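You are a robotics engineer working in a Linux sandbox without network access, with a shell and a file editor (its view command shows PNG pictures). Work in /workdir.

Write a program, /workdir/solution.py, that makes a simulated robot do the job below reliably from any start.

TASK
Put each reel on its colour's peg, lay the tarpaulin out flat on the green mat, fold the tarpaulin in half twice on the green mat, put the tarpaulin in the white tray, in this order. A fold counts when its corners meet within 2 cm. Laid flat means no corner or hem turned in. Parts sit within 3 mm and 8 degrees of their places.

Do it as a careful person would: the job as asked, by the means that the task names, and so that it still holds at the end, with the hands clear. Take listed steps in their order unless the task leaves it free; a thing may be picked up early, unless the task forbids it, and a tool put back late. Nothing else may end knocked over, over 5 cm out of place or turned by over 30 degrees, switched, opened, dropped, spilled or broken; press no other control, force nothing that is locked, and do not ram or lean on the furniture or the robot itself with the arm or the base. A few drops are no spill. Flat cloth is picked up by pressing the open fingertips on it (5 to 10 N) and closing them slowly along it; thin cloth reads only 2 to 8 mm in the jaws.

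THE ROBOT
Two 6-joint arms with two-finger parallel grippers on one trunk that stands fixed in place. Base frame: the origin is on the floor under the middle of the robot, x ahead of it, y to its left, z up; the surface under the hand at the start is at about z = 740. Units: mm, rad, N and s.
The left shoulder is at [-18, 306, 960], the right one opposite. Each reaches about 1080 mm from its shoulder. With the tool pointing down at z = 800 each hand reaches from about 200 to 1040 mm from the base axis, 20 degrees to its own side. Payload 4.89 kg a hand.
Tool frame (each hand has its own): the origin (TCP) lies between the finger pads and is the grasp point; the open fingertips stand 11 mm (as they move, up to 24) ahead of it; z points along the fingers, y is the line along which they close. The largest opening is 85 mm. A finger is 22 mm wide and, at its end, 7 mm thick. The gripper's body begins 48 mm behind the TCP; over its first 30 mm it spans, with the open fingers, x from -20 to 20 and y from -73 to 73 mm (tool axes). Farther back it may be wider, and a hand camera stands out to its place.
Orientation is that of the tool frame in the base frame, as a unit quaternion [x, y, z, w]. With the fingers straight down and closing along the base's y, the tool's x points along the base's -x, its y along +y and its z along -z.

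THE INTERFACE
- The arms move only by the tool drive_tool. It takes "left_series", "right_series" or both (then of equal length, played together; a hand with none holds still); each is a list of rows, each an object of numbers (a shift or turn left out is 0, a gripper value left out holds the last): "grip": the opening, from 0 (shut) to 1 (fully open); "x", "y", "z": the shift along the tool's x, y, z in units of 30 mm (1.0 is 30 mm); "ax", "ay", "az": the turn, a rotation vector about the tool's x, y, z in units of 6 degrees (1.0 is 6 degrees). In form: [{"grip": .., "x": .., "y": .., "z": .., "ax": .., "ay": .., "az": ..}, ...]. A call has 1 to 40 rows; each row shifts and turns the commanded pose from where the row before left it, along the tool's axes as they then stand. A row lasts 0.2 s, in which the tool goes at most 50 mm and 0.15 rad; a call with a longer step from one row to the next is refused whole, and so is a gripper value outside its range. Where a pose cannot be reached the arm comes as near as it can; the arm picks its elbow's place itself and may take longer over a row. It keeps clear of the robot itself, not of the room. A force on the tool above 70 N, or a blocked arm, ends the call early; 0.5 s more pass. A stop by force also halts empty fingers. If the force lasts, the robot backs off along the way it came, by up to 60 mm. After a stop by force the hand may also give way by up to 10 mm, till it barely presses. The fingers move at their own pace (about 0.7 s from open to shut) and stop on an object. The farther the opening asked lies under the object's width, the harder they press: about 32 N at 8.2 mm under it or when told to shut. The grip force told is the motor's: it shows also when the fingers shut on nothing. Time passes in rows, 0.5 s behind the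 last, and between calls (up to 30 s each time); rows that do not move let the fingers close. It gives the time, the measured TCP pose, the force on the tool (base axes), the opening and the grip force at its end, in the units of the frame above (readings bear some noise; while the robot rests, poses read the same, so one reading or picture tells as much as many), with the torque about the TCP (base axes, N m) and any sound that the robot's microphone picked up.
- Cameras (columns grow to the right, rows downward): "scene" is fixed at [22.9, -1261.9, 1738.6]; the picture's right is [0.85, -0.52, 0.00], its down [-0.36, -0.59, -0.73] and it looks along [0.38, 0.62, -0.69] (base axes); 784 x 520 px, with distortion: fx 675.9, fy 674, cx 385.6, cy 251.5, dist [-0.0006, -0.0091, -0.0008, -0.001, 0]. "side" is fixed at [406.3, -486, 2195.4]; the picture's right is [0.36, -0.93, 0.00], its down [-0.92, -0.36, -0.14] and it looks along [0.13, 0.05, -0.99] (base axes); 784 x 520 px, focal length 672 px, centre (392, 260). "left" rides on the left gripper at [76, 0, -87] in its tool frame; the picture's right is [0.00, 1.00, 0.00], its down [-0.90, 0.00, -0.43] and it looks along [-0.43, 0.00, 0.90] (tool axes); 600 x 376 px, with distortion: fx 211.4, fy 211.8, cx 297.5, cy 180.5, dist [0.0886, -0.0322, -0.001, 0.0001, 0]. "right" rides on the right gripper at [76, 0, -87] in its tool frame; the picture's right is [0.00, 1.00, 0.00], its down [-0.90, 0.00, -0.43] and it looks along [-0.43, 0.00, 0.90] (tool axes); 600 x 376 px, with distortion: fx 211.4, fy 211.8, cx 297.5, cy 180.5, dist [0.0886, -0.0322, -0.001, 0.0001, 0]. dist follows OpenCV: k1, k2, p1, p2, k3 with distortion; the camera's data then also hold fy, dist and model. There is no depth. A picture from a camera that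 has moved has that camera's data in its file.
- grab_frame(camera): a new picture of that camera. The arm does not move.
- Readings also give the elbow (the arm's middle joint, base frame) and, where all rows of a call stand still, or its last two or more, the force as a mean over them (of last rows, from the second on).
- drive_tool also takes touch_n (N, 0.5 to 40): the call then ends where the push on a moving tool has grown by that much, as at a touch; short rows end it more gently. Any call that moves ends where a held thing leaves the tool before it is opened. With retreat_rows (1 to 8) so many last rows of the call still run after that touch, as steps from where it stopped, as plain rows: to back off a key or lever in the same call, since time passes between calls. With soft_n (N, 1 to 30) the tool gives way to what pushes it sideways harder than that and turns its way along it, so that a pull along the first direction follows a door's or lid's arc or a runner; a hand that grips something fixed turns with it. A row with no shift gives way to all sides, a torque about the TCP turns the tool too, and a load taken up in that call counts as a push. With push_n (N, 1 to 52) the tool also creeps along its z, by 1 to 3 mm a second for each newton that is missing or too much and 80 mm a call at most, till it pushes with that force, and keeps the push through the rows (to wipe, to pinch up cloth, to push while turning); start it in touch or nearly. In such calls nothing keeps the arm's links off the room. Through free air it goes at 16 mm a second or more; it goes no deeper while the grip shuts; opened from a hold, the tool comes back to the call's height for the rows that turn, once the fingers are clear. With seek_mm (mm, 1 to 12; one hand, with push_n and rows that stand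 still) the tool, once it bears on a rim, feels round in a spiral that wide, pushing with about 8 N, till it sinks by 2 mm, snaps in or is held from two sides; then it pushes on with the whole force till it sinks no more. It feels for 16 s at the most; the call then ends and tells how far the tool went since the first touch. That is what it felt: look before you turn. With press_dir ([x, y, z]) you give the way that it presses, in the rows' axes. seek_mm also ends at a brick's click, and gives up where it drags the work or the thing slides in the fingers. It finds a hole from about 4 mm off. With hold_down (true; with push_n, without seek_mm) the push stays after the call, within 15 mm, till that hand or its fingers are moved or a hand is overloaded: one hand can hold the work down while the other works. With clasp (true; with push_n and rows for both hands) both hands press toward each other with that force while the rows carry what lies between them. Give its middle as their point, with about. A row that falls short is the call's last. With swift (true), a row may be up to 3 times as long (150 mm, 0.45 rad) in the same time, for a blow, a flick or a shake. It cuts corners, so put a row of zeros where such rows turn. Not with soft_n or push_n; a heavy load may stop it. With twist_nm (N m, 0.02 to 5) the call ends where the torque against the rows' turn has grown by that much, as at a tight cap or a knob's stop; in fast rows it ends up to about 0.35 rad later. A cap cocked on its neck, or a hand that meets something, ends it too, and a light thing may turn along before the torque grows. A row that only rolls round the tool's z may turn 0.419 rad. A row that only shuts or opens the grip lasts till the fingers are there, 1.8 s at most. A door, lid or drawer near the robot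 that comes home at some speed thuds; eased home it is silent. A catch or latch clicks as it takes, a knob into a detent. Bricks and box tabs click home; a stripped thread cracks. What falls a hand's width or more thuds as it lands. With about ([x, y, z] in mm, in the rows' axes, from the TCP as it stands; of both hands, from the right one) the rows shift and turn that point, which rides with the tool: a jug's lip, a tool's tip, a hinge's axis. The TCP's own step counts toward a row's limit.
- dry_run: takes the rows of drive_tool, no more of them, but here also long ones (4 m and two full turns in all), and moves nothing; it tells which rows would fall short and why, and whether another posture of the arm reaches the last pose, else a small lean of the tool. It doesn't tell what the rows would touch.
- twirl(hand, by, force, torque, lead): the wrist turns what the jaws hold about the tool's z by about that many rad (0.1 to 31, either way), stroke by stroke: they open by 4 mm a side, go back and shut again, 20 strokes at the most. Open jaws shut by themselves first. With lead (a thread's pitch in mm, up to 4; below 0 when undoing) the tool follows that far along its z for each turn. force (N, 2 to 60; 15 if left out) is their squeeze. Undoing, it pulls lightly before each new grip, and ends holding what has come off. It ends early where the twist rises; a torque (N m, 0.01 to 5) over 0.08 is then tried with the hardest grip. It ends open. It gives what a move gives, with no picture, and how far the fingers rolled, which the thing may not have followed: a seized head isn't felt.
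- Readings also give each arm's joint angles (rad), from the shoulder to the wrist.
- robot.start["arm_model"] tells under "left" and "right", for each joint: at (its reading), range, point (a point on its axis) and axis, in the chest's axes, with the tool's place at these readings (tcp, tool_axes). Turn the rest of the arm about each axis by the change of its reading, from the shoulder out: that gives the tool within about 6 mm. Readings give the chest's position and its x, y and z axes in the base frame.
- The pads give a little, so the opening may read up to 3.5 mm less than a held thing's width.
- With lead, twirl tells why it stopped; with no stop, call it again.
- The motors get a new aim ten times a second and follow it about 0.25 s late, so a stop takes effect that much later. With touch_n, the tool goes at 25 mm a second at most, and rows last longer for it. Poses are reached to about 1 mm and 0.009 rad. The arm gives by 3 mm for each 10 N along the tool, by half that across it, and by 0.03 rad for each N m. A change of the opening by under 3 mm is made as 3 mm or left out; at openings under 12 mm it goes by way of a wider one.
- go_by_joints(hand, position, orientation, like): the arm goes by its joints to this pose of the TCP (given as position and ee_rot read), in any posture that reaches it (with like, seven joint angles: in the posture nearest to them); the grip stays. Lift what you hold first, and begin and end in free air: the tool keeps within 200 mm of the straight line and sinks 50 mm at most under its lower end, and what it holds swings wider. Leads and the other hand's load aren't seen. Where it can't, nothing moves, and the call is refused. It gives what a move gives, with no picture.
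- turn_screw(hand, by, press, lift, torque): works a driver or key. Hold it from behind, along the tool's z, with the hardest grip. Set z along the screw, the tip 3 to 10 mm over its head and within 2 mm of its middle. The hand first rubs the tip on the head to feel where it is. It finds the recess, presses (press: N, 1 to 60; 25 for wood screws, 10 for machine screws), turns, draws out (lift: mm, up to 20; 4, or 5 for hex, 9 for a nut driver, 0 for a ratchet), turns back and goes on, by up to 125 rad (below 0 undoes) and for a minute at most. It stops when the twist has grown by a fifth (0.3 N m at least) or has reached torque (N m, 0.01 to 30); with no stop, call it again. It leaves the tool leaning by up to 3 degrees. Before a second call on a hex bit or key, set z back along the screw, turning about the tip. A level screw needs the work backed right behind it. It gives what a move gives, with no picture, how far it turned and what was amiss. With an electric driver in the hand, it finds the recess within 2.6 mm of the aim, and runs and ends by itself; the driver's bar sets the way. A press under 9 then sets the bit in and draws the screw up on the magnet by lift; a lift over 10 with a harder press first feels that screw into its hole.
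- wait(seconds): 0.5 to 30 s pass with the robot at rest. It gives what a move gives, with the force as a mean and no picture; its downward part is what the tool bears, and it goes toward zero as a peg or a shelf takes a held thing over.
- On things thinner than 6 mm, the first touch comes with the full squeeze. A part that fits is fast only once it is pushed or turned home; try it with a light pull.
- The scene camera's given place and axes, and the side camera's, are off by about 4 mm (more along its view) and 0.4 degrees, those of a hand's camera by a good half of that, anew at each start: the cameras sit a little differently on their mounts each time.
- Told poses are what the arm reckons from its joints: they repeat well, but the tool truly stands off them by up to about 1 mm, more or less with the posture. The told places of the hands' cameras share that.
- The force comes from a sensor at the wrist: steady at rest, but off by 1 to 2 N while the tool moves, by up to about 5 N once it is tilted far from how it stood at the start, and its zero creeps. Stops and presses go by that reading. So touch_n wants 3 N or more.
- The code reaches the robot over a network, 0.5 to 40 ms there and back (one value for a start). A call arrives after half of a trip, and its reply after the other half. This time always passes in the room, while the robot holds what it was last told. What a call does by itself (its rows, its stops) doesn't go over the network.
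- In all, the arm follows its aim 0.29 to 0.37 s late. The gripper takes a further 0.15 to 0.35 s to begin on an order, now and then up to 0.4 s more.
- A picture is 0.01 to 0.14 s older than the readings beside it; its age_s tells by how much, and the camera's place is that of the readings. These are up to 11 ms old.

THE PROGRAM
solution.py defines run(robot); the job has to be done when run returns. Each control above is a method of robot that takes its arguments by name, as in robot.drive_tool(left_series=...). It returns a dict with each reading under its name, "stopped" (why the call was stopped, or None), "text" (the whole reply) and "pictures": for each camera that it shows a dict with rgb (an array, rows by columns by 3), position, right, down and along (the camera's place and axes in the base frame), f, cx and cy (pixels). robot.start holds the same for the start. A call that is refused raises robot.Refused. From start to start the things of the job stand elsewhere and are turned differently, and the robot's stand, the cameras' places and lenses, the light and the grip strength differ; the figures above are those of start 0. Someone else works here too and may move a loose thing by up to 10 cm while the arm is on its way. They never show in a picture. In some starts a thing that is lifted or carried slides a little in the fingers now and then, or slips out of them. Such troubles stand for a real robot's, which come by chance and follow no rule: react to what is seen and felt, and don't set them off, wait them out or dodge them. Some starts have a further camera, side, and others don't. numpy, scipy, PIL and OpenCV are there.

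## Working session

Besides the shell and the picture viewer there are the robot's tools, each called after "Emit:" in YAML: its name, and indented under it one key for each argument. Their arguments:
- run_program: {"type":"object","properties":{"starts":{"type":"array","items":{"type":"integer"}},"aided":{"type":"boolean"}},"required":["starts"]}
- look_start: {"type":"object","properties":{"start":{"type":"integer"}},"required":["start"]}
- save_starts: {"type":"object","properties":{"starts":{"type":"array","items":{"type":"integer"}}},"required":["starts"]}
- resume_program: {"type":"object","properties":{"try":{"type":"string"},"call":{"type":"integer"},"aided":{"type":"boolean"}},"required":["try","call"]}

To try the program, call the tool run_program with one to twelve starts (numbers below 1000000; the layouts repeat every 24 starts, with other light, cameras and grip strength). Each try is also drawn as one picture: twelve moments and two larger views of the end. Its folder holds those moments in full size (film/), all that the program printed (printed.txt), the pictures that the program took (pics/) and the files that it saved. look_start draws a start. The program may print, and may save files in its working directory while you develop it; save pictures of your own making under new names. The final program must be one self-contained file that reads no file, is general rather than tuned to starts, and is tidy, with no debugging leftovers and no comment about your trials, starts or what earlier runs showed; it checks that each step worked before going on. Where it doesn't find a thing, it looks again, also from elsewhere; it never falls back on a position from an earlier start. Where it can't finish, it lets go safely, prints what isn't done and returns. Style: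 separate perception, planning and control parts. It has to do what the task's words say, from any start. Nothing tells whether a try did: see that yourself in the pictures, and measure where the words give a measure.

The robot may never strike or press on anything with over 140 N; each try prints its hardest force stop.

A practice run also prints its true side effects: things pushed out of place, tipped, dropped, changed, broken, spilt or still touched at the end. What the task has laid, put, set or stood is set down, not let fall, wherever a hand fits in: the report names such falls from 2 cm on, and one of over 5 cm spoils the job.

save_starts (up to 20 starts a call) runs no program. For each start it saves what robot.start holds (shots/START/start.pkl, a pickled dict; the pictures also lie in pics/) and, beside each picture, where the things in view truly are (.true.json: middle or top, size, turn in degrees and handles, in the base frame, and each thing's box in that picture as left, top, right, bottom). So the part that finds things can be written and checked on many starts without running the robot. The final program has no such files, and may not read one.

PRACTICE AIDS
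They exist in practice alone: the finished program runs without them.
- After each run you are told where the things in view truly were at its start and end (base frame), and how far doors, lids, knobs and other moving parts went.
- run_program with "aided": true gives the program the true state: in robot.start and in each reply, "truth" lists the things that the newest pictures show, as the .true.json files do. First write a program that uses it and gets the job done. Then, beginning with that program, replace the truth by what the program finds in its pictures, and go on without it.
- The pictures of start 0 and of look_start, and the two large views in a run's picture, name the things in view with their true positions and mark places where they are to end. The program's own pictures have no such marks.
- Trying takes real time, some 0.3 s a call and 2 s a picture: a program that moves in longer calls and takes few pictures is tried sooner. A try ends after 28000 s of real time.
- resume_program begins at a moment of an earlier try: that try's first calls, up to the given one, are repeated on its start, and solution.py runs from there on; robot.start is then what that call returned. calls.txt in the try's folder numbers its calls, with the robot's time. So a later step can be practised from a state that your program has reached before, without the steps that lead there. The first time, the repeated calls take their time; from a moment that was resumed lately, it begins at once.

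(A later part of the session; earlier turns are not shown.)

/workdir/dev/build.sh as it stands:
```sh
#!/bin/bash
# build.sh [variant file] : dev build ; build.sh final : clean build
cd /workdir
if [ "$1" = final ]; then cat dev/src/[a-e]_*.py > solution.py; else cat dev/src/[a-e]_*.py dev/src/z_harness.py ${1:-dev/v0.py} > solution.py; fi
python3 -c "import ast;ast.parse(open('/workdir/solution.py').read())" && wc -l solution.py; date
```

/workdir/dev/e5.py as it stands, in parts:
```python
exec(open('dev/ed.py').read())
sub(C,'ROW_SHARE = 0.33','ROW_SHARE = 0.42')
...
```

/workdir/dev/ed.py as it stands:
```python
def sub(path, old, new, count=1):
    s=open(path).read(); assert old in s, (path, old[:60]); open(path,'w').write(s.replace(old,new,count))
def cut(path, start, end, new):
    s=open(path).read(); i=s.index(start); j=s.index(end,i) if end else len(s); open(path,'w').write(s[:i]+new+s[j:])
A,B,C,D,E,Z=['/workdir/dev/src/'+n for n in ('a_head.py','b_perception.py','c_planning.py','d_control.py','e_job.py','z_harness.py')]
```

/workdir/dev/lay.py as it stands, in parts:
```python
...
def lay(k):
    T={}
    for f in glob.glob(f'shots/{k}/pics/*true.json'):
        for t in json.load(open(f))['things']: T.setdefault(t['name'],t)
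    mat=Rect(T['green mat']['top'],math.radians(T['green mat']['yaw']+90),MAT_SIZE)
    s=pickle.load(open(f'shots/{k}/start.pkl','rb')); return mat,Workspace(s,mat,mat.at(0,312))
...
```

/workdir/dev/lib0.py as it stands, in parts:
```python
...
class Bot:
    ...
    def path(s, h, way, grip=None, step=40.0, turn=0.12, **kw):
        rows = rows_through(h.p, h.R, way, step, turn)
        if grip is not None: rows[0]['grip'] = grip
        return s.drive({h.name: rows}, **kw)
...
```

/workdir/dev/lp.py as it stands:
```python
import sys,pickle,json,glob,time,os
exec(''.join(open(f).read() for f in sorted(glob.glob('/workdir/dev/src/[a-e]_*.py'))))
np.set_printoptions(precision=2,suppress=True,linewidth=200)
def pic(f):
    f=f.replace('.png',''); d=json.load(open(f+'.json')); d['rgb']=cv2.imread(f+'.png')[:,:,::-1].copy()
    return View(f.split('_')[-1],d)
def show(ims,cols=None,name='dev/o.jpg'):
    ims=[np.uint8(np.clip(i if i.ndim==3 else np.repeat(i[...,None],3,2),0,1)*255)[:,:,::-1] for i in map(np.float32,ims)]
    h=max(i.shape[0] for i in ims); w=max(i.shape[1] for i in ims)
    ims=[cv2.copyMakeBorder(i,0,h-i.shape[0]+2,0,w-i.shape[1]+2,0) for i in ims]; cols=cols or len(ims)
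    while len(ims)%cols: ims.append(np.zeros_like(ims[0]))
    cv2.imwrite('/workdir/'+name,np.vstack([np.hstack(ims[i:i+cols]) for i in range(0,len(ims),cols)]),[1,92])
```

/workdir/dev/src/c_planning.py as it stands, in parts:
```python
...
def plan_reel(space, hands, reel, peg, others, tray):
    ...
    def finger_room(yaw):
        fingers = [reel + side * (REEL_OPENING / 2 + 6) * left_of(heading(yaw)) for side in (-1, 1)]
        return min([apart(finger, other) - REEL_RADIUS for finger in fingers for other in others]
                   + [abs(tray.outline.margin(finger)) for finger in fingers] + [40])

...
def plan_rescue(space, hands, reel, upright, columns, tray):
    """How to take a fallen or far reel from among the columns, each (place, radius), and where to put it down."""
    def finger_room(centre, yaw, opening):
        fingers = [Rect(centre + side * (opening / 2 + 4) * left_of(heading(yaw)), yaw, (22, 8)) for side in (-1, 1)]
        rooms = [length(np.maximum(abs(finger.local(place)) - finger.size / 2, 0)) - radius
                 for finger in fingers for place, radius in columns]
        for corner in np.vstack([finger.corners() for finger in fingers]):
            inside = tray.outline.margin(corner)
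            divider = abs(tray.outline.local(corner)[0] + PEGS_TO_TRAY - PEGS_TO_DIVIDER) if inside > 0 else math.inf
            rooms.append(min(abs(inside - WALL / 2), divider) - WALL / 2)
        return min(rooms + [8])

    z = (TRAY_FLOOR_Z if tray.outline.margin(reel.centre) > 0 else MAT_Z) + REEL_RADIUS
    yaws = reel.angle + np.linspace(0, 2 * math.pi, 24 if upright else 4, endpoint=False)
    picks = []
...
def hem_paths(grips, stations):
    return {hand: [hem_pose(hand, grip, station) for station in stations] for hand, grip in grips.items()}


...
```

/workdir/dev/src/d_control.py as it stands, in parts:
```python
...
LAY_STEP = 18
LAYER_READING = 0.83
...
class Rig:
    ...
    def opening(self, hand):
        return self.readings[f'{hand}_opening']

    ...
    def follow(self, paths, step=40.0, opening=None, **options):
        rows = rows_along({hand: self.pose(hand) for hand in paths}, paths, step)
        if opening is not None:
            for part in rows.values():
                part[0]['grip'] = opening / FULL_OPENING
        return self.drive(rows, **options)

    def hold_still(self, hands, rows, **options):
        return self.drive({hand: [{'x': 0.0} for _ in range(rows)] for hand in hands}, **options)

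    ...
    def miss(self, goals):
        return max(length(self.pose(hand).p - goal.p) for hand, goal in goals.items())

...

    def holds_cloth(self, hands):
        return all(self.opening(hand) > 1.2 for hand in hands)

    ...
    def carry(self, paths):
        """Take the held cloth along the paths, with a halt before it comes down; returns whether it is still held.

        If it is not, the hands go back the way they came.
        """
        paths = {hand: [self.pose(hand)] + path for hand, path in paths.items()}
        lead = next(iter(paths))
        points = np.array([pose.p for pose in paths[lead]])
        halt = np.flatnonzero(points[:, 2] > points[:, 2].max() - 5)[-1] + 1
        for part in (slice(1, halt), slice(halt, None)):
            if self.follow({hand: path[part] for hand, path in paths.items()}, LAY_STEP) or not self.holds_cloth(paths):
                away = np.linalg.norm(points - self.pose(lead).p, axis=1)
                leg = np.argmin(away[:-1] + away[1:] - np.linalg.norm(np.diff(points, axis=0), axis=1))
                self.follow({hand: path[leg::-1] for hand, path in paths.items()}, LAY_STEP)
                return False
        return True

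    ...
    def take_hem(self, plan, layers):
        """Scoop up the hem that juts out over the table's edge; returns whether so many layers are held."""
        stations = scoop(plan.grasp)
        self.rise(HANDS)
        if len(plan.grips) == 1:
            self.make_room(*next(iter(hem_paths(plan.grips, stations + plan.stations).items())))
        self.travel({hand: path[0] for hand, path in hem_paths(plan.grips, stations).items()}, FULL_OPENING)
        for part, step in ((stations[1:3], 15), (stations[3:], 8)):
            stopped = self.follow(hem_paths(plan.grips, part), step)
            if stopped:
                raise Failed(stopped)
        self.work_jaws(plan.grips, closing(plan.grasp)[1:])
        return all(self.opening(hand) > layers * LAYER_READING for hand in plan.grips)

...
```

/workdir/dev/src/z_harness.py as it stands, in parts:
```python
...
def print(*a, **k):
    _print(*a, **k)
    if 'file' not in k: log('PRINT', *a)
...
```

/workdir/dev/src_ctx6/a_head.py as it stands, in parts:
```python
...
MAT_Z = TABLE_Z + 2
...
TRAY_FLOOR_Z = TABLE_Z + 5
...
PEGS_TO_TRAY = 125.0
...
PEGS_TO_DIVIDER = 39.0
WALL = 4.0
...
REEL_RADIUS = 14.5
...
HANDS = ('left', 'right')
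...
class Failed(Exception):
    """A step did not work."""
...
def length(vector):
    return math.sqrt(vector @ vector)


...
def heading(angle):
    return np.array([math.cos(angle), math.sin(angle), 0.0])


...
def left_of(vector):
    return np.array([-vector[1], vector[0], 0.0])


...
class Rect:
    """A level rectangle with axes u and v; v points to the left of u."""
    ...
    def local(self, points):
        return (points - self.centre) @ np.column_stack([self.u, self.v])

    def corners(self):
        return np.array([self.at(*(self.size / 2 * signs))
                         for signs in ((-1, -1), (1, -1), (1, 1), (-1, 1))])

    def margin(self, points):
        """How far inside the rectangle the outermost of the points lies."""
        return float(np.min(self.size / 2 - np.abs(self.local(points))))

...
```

```bash
cd /workdir; ls runs | tail -8; cat runs/036*/log.txt | cut -c1-220 | head -70; cat dev/lay.py; python3 - <<'E'
exec(open('dev/lay.py').read())
for k in range(24):
    mat,space=lay(k)
    print(k, mat.centre[:2].round(), round(math.degrees(mat.angle)), [mat.local(space.arms[h].base).round() for h in HANDS], round(space.limit))
E
```

```text
034_start0
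034_start10
034_start11
034_start13
034_start19
034_start6
035_start0
036_start0
LAYOUT 0 {'FOLD_ASIDE': 45.0, 'LONE_ASIDE': 20.0} 21:57:48
  #1 t194.5 r2 1 rows {} ('r', [617.8, -456.5, 1068.7], [0.1, -0.2, -0.1], 84.7) 
  #2 grab right
SHEET 1 [[ 620.9 -457.8] 40.6 [180.9 273.6]] exp [[ 620.4 -457.6] 40.6 [181.5 273.3]] [[640, -617], [784, -502], [599, -300], [460, -412]]
TARP f1 [[459, -413, 746], [466, -418, 746], [640, -617, 746], [643, -609, 743]] top 757.0 open 0.52 {'01': [-7, 5, 0], '23': [-3, -8, 3]} MAX 9.1
SHIFT [-0.7  0.7 -0. ] [-0.7 -0.7 -0. ]
  #3 t196.5 r8 6 rows {} ('r', [467.1, -404.1, 956.0], [0.4, -0.2, 0.0], 84.7) 
  #4 grab right
SLIDE {'right': (array([ 577.4, -407.1]), array([ 454.1, -386.4]))} [[ 503. -432.] -43.0 [273.6 180.9]]
  #5 t198.5 r12 6 rows {} ('r', [576.2, -407.4, 827.5], [-0.4, 0.0, 0.2], 41.5) 
  #6 t199.8 r13 3 rows {} ('r', [577.7, -407.7, 772.2], [-0.4, -0.2, 0.7], 41.5) 
  #7 t201.1 r16 3 rows {'push_n': 5.0} ('r', [577.3, -407.7, 766.8], [0.1, -0.2, 0.4], 41.5) 
PRESS 42.0 5.0 {'r': (array([ 0.1, -0.2,  0.4]), array([-12.,  29., -10.]), np.float64(2.3), -3)}
  #8 t203.5 r28 9 rows {'push_n': 5.0} ('r', [454.6, -386.2, 766.2], [1.7, 0.3, 5.5], 42.0) 
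  #9 t204.8 r34 3 rows {} ('r', [453.7, -386.0, 824.8], [0.3, -0.1, -0.3], 41.5) 
  #10 t207.3 r41 9 rows {} ('r', [503.6, -430.8, 1061.2], [-0.3, 0.2, 0.1], 84.7) 
  #11 grab right
SHEET 1 [[ 506.5 -432. ] -42.1 [270.7 177.3]] exp [[ 503. -432.] -43.0 [273.6 180.9]] [[344, -405], [545, -585], [674, -455], [463, -283]]
TARP f1 [[340, -408, 735], [346, -411, 739], [546, -587, 746], [548, -579, 743]] top 758.0 open 0.52 {'01': [-6, 3, -4], '23': [-2, -8, 3]} MAX 8.8
  dry every row is in reach
  #12 t211.2 r46 15 rows {} ('r', [370.6, -372.3, 841.1], [-0.2, -0.1, 1.4], 84.7) 
  #13 t212.1 r48 10 rows {} ('r', [370.3, -372.2, 832.2], [-0.1, -0.1, 1.5], 84.7) 
  #14 t212.9 r49 12 rows {} ('r', [371.6, -374.2, 829.7], [-0.2, -0.2, 1.1], 84.7) 
  #15 t216.6 r60 15 rows {} ('r', [373.6, -374.0, 763.1], [0.2, -0.2, 1.1], 0.0) 
HOLD False {'right': array([-45. ,  -0.1])} open [85.2, 0.0]
PRINT The fingers did not hold the whole hem.
  #16 t219.7 r72 12 rows {} ('r', [401.8, -404.8, 777.2], [-0.1, 0.0, 0.7], 85.2) 
  #17 t221.6 r81 13 rows {} ('r', [377.4, -380.7, 740.4], [-0.1, -0.3, 1.0], 85.2) 
  #18 t222.8 r83 3 rows {} ('l', [236.9, 50.3, 1039.2], [-0.3, -0.5, 0.1], 85.2) ('r', [376.8, -381.1, 806.2], [0.1, 0.0, 0.5], 85.2) 
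  #19 t226.5 r87 15 rows {} ('r', [502.4, -429.4, 1065.0], [0.0, 0.4, -0.2], 85.2) 
  #20 grab right
SHEET 1 [[ 506.9 -432.5] -42.2 [268.5 176.3]] exp [[ 505.4 -431.1] -42.2 [273.6 177.2]] [[346, -405], [544, -586], [673, -454], [464, -286]]
TARP f1 [[340, -407, 730], [346, -411, 735], [544, -586, 746], [546, -578, 743]] top 758.0 open 0.52 {'01': [-6, 4, -5], '23': [-2, -8, 3]} MAX 8.8
  dry every row is in reach
  #21 t230.3 r94 15 rows {} ('r', [370.1, -373.2, 841.4], [0.3, -0.4, 1.3], 85.2) 
  #22 t231.2 r96 10 rows {} ('r', [369.8, -373.1, 837.0], [-0.2, -0.5, 1.3], 85.2) 
  #23 t232.1 r98 13 rows {} ('r', [371.6, -374.2, 834.7], [0.1, -0.4, 0.9], 85.2) 
  #24 t233.6 r100 15 rows {} ('r', [371.1, -375.1, 834.7], [-0.3, 0.0, 1.2], 77.3) 
HOLD True {'right': array([-45. ,  -0.1])} open [85.2, 77.3]
  #25 t234.4 r101 10 rows {} ('r', [371.1, -375.1, 834.7], [-0.3, -0.2, 1.0], 77.3) 
  #26 t238.5 r106 17 rows {} ('r', [555.3, -540.9, 777.1], [-0.8, 0.2, 0.2], 77.3) 
  #27 grab scene
TARP carry [[340, -407, 730], [346, -411, 735], [544, -586, 746], [546, -578, 743]] top 758.0 open 0.52 {'01': [-6, 4, -5], '23': [-2, -8, 3]} MAX 8.8
OFFS -1 None other None flap 24.1 lean -0.2
  #28 t240.2 r110 1 rows {} ('r', [555.2, -541.0, 776.9], [0.2, 0.2, -0.2], 19.7) 
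  #29 t242.1 r113 6 rows {} ('r', [570.4, -543.9, 845.8], [-0.1, 0.5, -0.6], 19.7) 
  #30 t245.8 r118 15 rows {} ('r', [562.8, -496.6, 916.7], [0.0, -0.4, 0.1], 85.2) 
  #31 grab right
  #32 t247.1 r121 3 rows {} ('r', [548.2, -425.9, 955.3], [-0.5, 0.2, 0.2], 85.2) 
  #33 grab right
  #34 t248.6 r124 4 rows {} ('r', [563.7, -581.3, 955.5], [0.4, 0.2, 0.8], 85.2) 
  #35 grab right
  #36 t250.0 r128 3 rows {} ('r', [464.0, -595.3, 993.9], [0.0, -0.3, -0.1], 85.2) 
  #37 grab right
  #38 t251.9 r131 6 rows {} ('r', [477.5, -411.8, 994.5], [-0.3, -0.2, 0.6], 85.2) 
  #39 grab right
CRASH Traceback (most recent call last):
  File "solution.py", line 1874, in run
    try: experiment(job)
         ~~~~~~~~~~^^^^^
  File "solution.py", line 1891, in experiment
    job.fold_again()
    ~~~~~~~~~~~~~~^^
  File "solution.py", line 1799, in new
    fn(self, *a, **k); return old(self, *a, **k)
                              ~~~^^^^^^^^^^^^^^^
  File "solution.py", line 1710, in fold_again
    self.check_fold(Rect(landing.at(-half / 2, 0), landing.angle, (half, landing.size[1])))
    ~~~~~~~~~~~~~~~^^^^^^^^^^^^^^^^^^^^^^^^^^^^^^^^^^^^^^^^^^^^^^^^^^^^^^^^^^^^^^^^^^^^^^^^
  File "solution.py", line 1640, in check_fold
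exec(open('/workdir/dev/lp.py').read())
np.set_printoptions(precision=2,suppress=True,linewidth=200)
def lay(k):
    T={}
    for f in glob.glob(f'shots/{k}/pics/*true.json'):
        for t in json.load(open(f))['things']: T.setdefault(t['name'],t)
    mat=Rect(T['green mat']['top'],math.radians(T['green mat']['yaw']+90),MAT_SIZE)
    s=pickle.load(open(f'shots/{k}/start.pkl','rb')); return mat,Workspace(s,mat,mat.at(0,312))
def why(space,hand,pose):
    arm=space.arms[hand]
    x,y,z=pose.R.T
    ahead=heading(arm.facing(pose)); outward=arm.side*left_of(ahead)
    wa=unit((z@ahead)*UP-z[2]*ahead); wrist=pose.p-arm.TOOL*z; bend=wrist-arm.WRIST*wa; end=bend+arm.WRIST_OFFSET*outward
    span=length(end-arm.base); roll=math.acos(np.clip(-(x@wa),-1,1))
    l=arm.links(pose,-13)
    wall=None if l is None else np.max(space.mat.local(l)[:,1]+Arm.RADII)-space.limit
    return round(span), round(roll,2), None if wall is None else round(wall)
0 [ 636. -438.] -45 [array([-1014.,   199.]), array([-420., -395.])] 412
1 [760. 190.] 0 [array([-700.,  230.]), array([-700., -610.])] 412
2 [710. 240.] 0 [array([-650.,  180.]), array([-650., -660.])] 412
3 [710. 240.] 0 [array([-650.,  180.]), array([-650., -660.])] 412
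4 [710. 290.] 0 [array([-650.,  130.]), array([-650., -710.])] 412
5 [660. 290.] 0 [array([-600.,  130.]), array([-600., -710.])] 412
6 [760. 240.] 0 [array([-700.,  180.]), array([-700., -660.])] 412
7 [760. 190.] 0 [array([-700.,  230.]), array([-700., -610.])] 412
8 [560. 140.] 0 [array([-500.,  280.]), array([-500., -560.])] 412
9 [710. 140.] 0 [array([-650.,  280.]), array([-650., -560.])] 412
10 [710. 190.] 0 [array([-650.,  230.]), array([-650., -610.])] 412
11 [810. 240.] 0 [array([-750.,  180.]), array([-750., -660.])] 412
12 [710. 240.] 0 [array([-650.,  180.]), array([-650., -660.])] 412
13 [660. 190.] 0 [array([-600.,  230.]), array([-600., -610.])] 412
14 [560. 140.] 0 [array([-500.,  280.]), array([-500., -560.])] 412
15 [710. 240.] 0 [array([-650.,  180.]), array([-650., -660.])] 412
16 [710. 140.] 0 [array([-650.,  280.]), array([-650., -560.])] 412
17 [660. 290.] 0 [array([-600.,  130.]), array([-600., -710.])] 412
18 [710. 140.] 0 [array([-650.,  280.]), array([-650., -560.])] 412
19 [560. 140.] 0 [array([-500.,  280.]), array([-500., -560.])] 412
20 [710. 190.] 0 [array([-650.,  230.]), array([-650., -610.])] 412
21 [710. 190.] 0 [array([-650.,  230.]), array([-650., -610.])] 412
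22 [660. 190.] 0 [array([-600.,  230.]), array([-600., -610.])] 412
23 [810. 240.] 0 [array([-750.,  180.]), array([-750., -660.])] 412
```

```bash
cd /workdir; cat dev/sm.py dev/lg.sh dev/mont.py; grep -n -E "PRINT|TAKE|RESCUE|SEAT|STOP" runs/016_start10/log.txt | cut -c1-210 | head -50
```

```text
#!/usr/bin/env python3
import sys,glob,re
for d in sorted(glob.glob(f'/workdir/runs/{sys.argv[1]}*')):
    L=open(d+'/log.txt').read().replace('np.float64','').replace('array','').split('\n'); out=[]
    for l in L:
        l=re.sub(r'\s+',' ',l)
        if l.startswith('LAYOUT'): out.append('\n'+d.split('/')[-1]+' '+l[7:-9])
        elif re.match('TARP f[12]',l): out.append(l[5:7]+':'+l.split()[-1])
        elif l.startswith('SHEET 2'): last=re.findall(r'\[[^][]*\]',l)[1]
        elif l.startswith('TENT'): out.append('T'+l.split(' true')[0][11:].replace(' ',''))
        elif l.startswith('OFFS'): out.append('\n    '+l.split(' flap')[0][5:]+' lean'+l.split('lean')[1][:5])
        elif l.startswith('HOLD'): out.append('\n  H'+l[5:].replace("'left': ",'L').replace("'right': ",'R').replace(' ','').replace('(','').replace(')',''))
        elif l.startswith(('PRINT','CRASH')): out.append('\n  '+l[6:150])
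        elif 'STOP' in l and 'touch_n' not in l: out.append('\n  '+l[:30]+l[l.index('STOP'):][:120])
        elif l.startswith('END'): out.append('t='+l.split()[-1]+' size '+locals().get('last',''))
    print(' '.join(out),end='')
print()
#!/bin/bash
for d in /workdir/runs/$1*; do grep -E "^(${P:-LAYOUT|TARP f[12]|OFFS|WANT|HOLD|PRINT|CRASH|END})" $d/log.txt | sed -e 's/np.float64//g; s/array//g; s/ exp \[\[[^]]*\][^]]*\]\]//; s/ top \([0-9.]*\) open [0-9.]* {.*} MAX/ top \1 MAX/; s/ true .*span/ span/; s/, /,/g' | cut -c1-${2:-200}; grep STOP $d/log.txt | grep -v touch_n | cut -c1-300; done
#!/usr/bin/env python3
import sys,glob,os,cv2,numpy as np
# mont.py run cols width idx... (indices into the sorted picture list, negative from the end)
d=glob.glob(f'/workdir/runs/{sys.argv[1]}*')[0]; cols=int(sys.argv[2]); w=int(sys.argv[3])
fs=sorted(glob.glob(d+'/pics/*.png'),key=lambda f:int(os.path.basename(f).split('_')[0]))
ims=[]
for i in sys.argv[4:]:
    f=next((g for g in fs if int(os.path.basename(g).split('_')[0])==int(i[1:])),None) if i[0]=='n' else fs[int(i)]; im=cv2.imread(f)
    if os.environ.get('C'): x,y,a,b=map(int,os.environ['C'].split(',')); im=im[y:b,x:a]
    h=ims[0].shape[0] if ims else int(w*im.shape[0]/im.shape[1])
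    im=cv2.resize(im,(w,h),interpolation=cv2.INTER_CUBIC); cv2.putText(im,os.path.basename(f)[:-4],(4,14),0,0.45,(0,0,255),1); ims.append(im)
while len(ims)%cols: ims.append(ims[0]*0)
cv2.imwrite('/workdir/dev/o.jpg',np.vstack([np.hstack(ims[i:i+cols]) for i in range(0,len(ims),cols)]),[1,90])
28:TAKE left [712.9 148.3 771. ] 90.0 true [[714.0, 148.0, 755.0]]
37:  #31 t60.0 r84 10 rows {'touch_n': 4} ('l', [589.5, -218.0, 773.9], [0.3, 0.1, 0.7], 28.8) STOP stopped in row 10 (left hand): the force on the tool changed by as much as was asked; the commanded pose now l
38:SEAT True [ 589.  -217.8  774. ] [ 0.5 -0.2 -0.1]
44:TAKE left [793.5 128.9 771. ] 90.0 true [[794.0, 128.0, 755.0]]
53:  #45 t80.4 r114 10 rows {'touch_n': 4} ('l', [589.4, -168.5, 774.3], [0.3, -0.3, 1.0], 28.8) STOP stopped in row 10 (left hand): the force on the tool changed by as much as was asked; the commanded pose now
54:SEAT True [ 589.1 -169.1  774. ] [0.3 0.6 0.3]
60:TAKE left [778.  223.8 771. ] 90.0 true [[779.0, 223.0, 755.0]]
65:  #55 t96.8 r140 9 rows {} ('l', [590.6, -45.5, 819.1], [-0.1, 0.1, -0.1], 20.5) STOP stopped in row 9 (left hand): the held thing left the tool; the commanded pose is now the measured one
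66:PRINT The yellow reel: stopped in row 9 (left hand): the held thing left the tool; the commanded pose is now the measured one.
72:TAKE left [633.8 -25.4 771. ] 0.0 true [[634.0, -25.0, 755.0]]
74:  #62 t107.2 r154 4 rows {'touch_n': 8} ('l', [633.1, -25.5, 774.2], [-0.3, 0.6, 1.0], 50.6) STOP stopped in row 4 (left hand): the force on the tool changed by as much as was asked; the commanded pose now l
77:PRINT The yellow reel: the fingers missed it.
82:TAKE left [633.4 -25.6 771. ] 0.0 true [[634.0, -25.0, 755.0]]
88:PRINT The yellow reel: the fingers missed it.
94:TAKE left [633.2 -25.4 771. ] 0.0 true [[634.0, -25.0, 755.0]]
100:PRINT The yellow reel: the fingers missed it.
106:TAKE left [631.9 -26.1 771. ] 0.0 true [[632.0, -26.0, 755.0]]
111:PRINT The yellow reel: it slipped out of the fingers.
118:TAKE left [637.4  67.4 771. ] 45.0 true [[638.0, 67.0, 755.0]]
127:  #107 t185.5 r312 10 rows {'touch_n': 4} ('l', [583.0, -101.9, 773.8], [-0.2, 0.2, 1.5], 28.2) STOP stopped in row 10 (left hand): the force on the tool changed by as much as was asked; the commanded pose 
128:SEAT True [ 582.7 -101.9  774. ] [ 0.3 -0.  -0.2]
134:TAKE left [687.8  94.1 771. ] 90.0 true [[689.0, 93.0, 755.0]]
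143:  #121 t203.8 r346 10 rows {'touch_n': 4} ('l', [582.8, -53.0, 778.4], [-0.4, 0.1, -0.7], 28.5) STOP stopped in row 10 (left hand): the force on the tool changed by as much as was asked; the commanded pose 
144:  #122 t205.1 r349 2 rows {'touch_n': 5} ('l', [582.5, -52.8, 774.1], [0.0, 0.1, 0.7], 28.5) STOP stopped in row 2 (left hand): the force on the tool changed by as much as was asked; the commanded pose now 
145:SEAT True [582.7 -52.9 774. ] [-0.2  0.1  0.1]
217:PRINT Done.
```

```bash
cd /workdir; cp -r dev/src dev/src_ctx7; python3 - <<'E'
exec(open('dev/ed.py').read())
sub(C,"+ [abs(tray.outline.margin(finger)) for finger in fingers] + [40])","+ [-tray.outline.margin(finger) for finger in fingers] + [40])")
sub(C,"""    def finger_room(centre, yaw, opening):
        fingers = [Rect(centre + side * (opening / 2 + 4) * left_of(heading(yaw)), yaw, (22, 8)) for side in (-1, 1)]
        rooms = [length(np.maximum(abs(finger.local(place)) - finger.size / 2, 0)) - radius
                 for finger in fingers for place, radius in columns]
        for corner in np.vstack([finger.corners() for finger in fingers]):
            inside = tray.outline.margin(corner)
            divider = abs(tray.outline.local(corner)[0] + PEGS_TO_TRAY - PEGS_TO_DIVIDER) if inside > 0 else math.inf
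            rooms.append(min(abs(inside - WALL / 2), divider) - WALL / 2)
        return min(rooms + [8])

    z = (TRAY_FLOOR_Z if tray.outline.margin(reel.centre) > 0 else MAT_Z) + REEL_RADIUS
""","""    in_tray = tray.outline.margin(reel.centre) > 0

    def past_walls(point):
        \"\"\"How far point lies past the middle of the tray's outer wall and, for a reel inside, of its divider.\"\"\"
        divider = [tray.outline.local(point)[0] + PEGS_TO_TRAY - PEGS_TO_DIVIDER] if in_tray else []
        return np.array([tray.outline.margin(point) - WALL / 2] + divider)

    def finger_room(centre, yaw, opening):
        fingers = [Rect(centre + side * (opening / 2 + 4) * left_of(heading(yaw)), yaw, (22, 8)) for side in (-1, 1)]
        rooms = [length(np.maximum(abs(finger.local(place)) - finger.size / 2, 0)) - radius
                 for finger in fingers for place, radius in columns]
        rooms += [np.min(past_walls(corner) * np.sign(past_walls(reel.centre))) - WALL / 2
                  for finger in fingers for corner in finger.corners()]
        return min(rooms + [8])

    z = (TRAY_FLOOR_Z if in_tray else MAT_Z) + REEL_RADIUS
""")
sub(D,"return all(self.opening(hand) > 1.2 for hand in hands)","return all(1.2 < self.opening(hand) < 14 for hand in hands)")
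sub(D,"""    def hold_still(self""","""    def keeps_to(self, paths, step):
        \"\"\"Follow the paths; returns whether the hands got to their ends.\"\"\"
        return not self.follow(paths, step) and self.miss({hand: path[-1] for hand, path in paths.items()}) < 10

    def hold_still(self""")
sub(D,"if self.follow({hand: path[part] for hand, path in paths.items()}, LAY_STEP) or not self.holds_cloth(paths):",
      "if not (self.keeps_to({hand: path[part] for hand, path in paths.items()}, LAY_STEP)\n                    and self.holds_cloth(paths)):")
sub(D,"""            stopped = self.follow(hem_paths(plan.grips, part), step)
            if stopped:
                raise Failed(stopped)
""","""            if not self.keeps_to(hem_paths(plan.grips, part), step):
                raise Failed('a hand did not get under the hem')
""")
sub(D,"return all(self.opening(hand) > layers * LAYER_READING for hand in plan.grips)","return self.holds_cloth(plan.grips, layers * LAYER_READING)")
sub(D,"""    def holds_cloth(self, hands):
        return all(1.2 < self.opening(hand) < 14 for hand in hands)""","""    def holds_cloth(self, hands, least=1.2):
        return all(least < self.opening(hand) < 14 for hand in hands)""")
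E
grep -h -E "^(PINCH|HOLD)" runs/03[0-4]*/log.txt | sed 's/np.float64//g; s/array//g' | grep -o -E "open \[.*|\), [0-9.]+, \(" | tr '\n' ' ' | cut -c1-1500; dev/build.sh
```

```text
open [85.1, 4.0] open [84.8, 4.3] open [84.8, 4.3] open [84.8, 4.3] ), 2.9, ( ), 2.4, ( open [85.2, 2.4] open [85.2, 9.6] ), 1, ( ), 2.6, ( ), 1, ( ), 2.6, ( open [2.6, 2.9] open [4.5, 3.8] ), 3, ( ), 2.4, ( ), 3, ( ), 2.9, ( open [2.4, 2.9] open [4.8, 4.5] ), 1, ( ), 2.4, ( ), 1, ( ), 2.4, ( open [2.8, 2.8] open [4.9, 4.9] ), 2, ( ), 2.4, ( ), 2, ( ), 2.4, ( open [2.4, 2.7] open [4.8, 3.9] ), 4.8, ( ), 2.4, ( open [2.8, 3.2] open [4.8, 4.8] 
1861 solution.py
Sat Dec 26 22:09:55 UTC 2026
```

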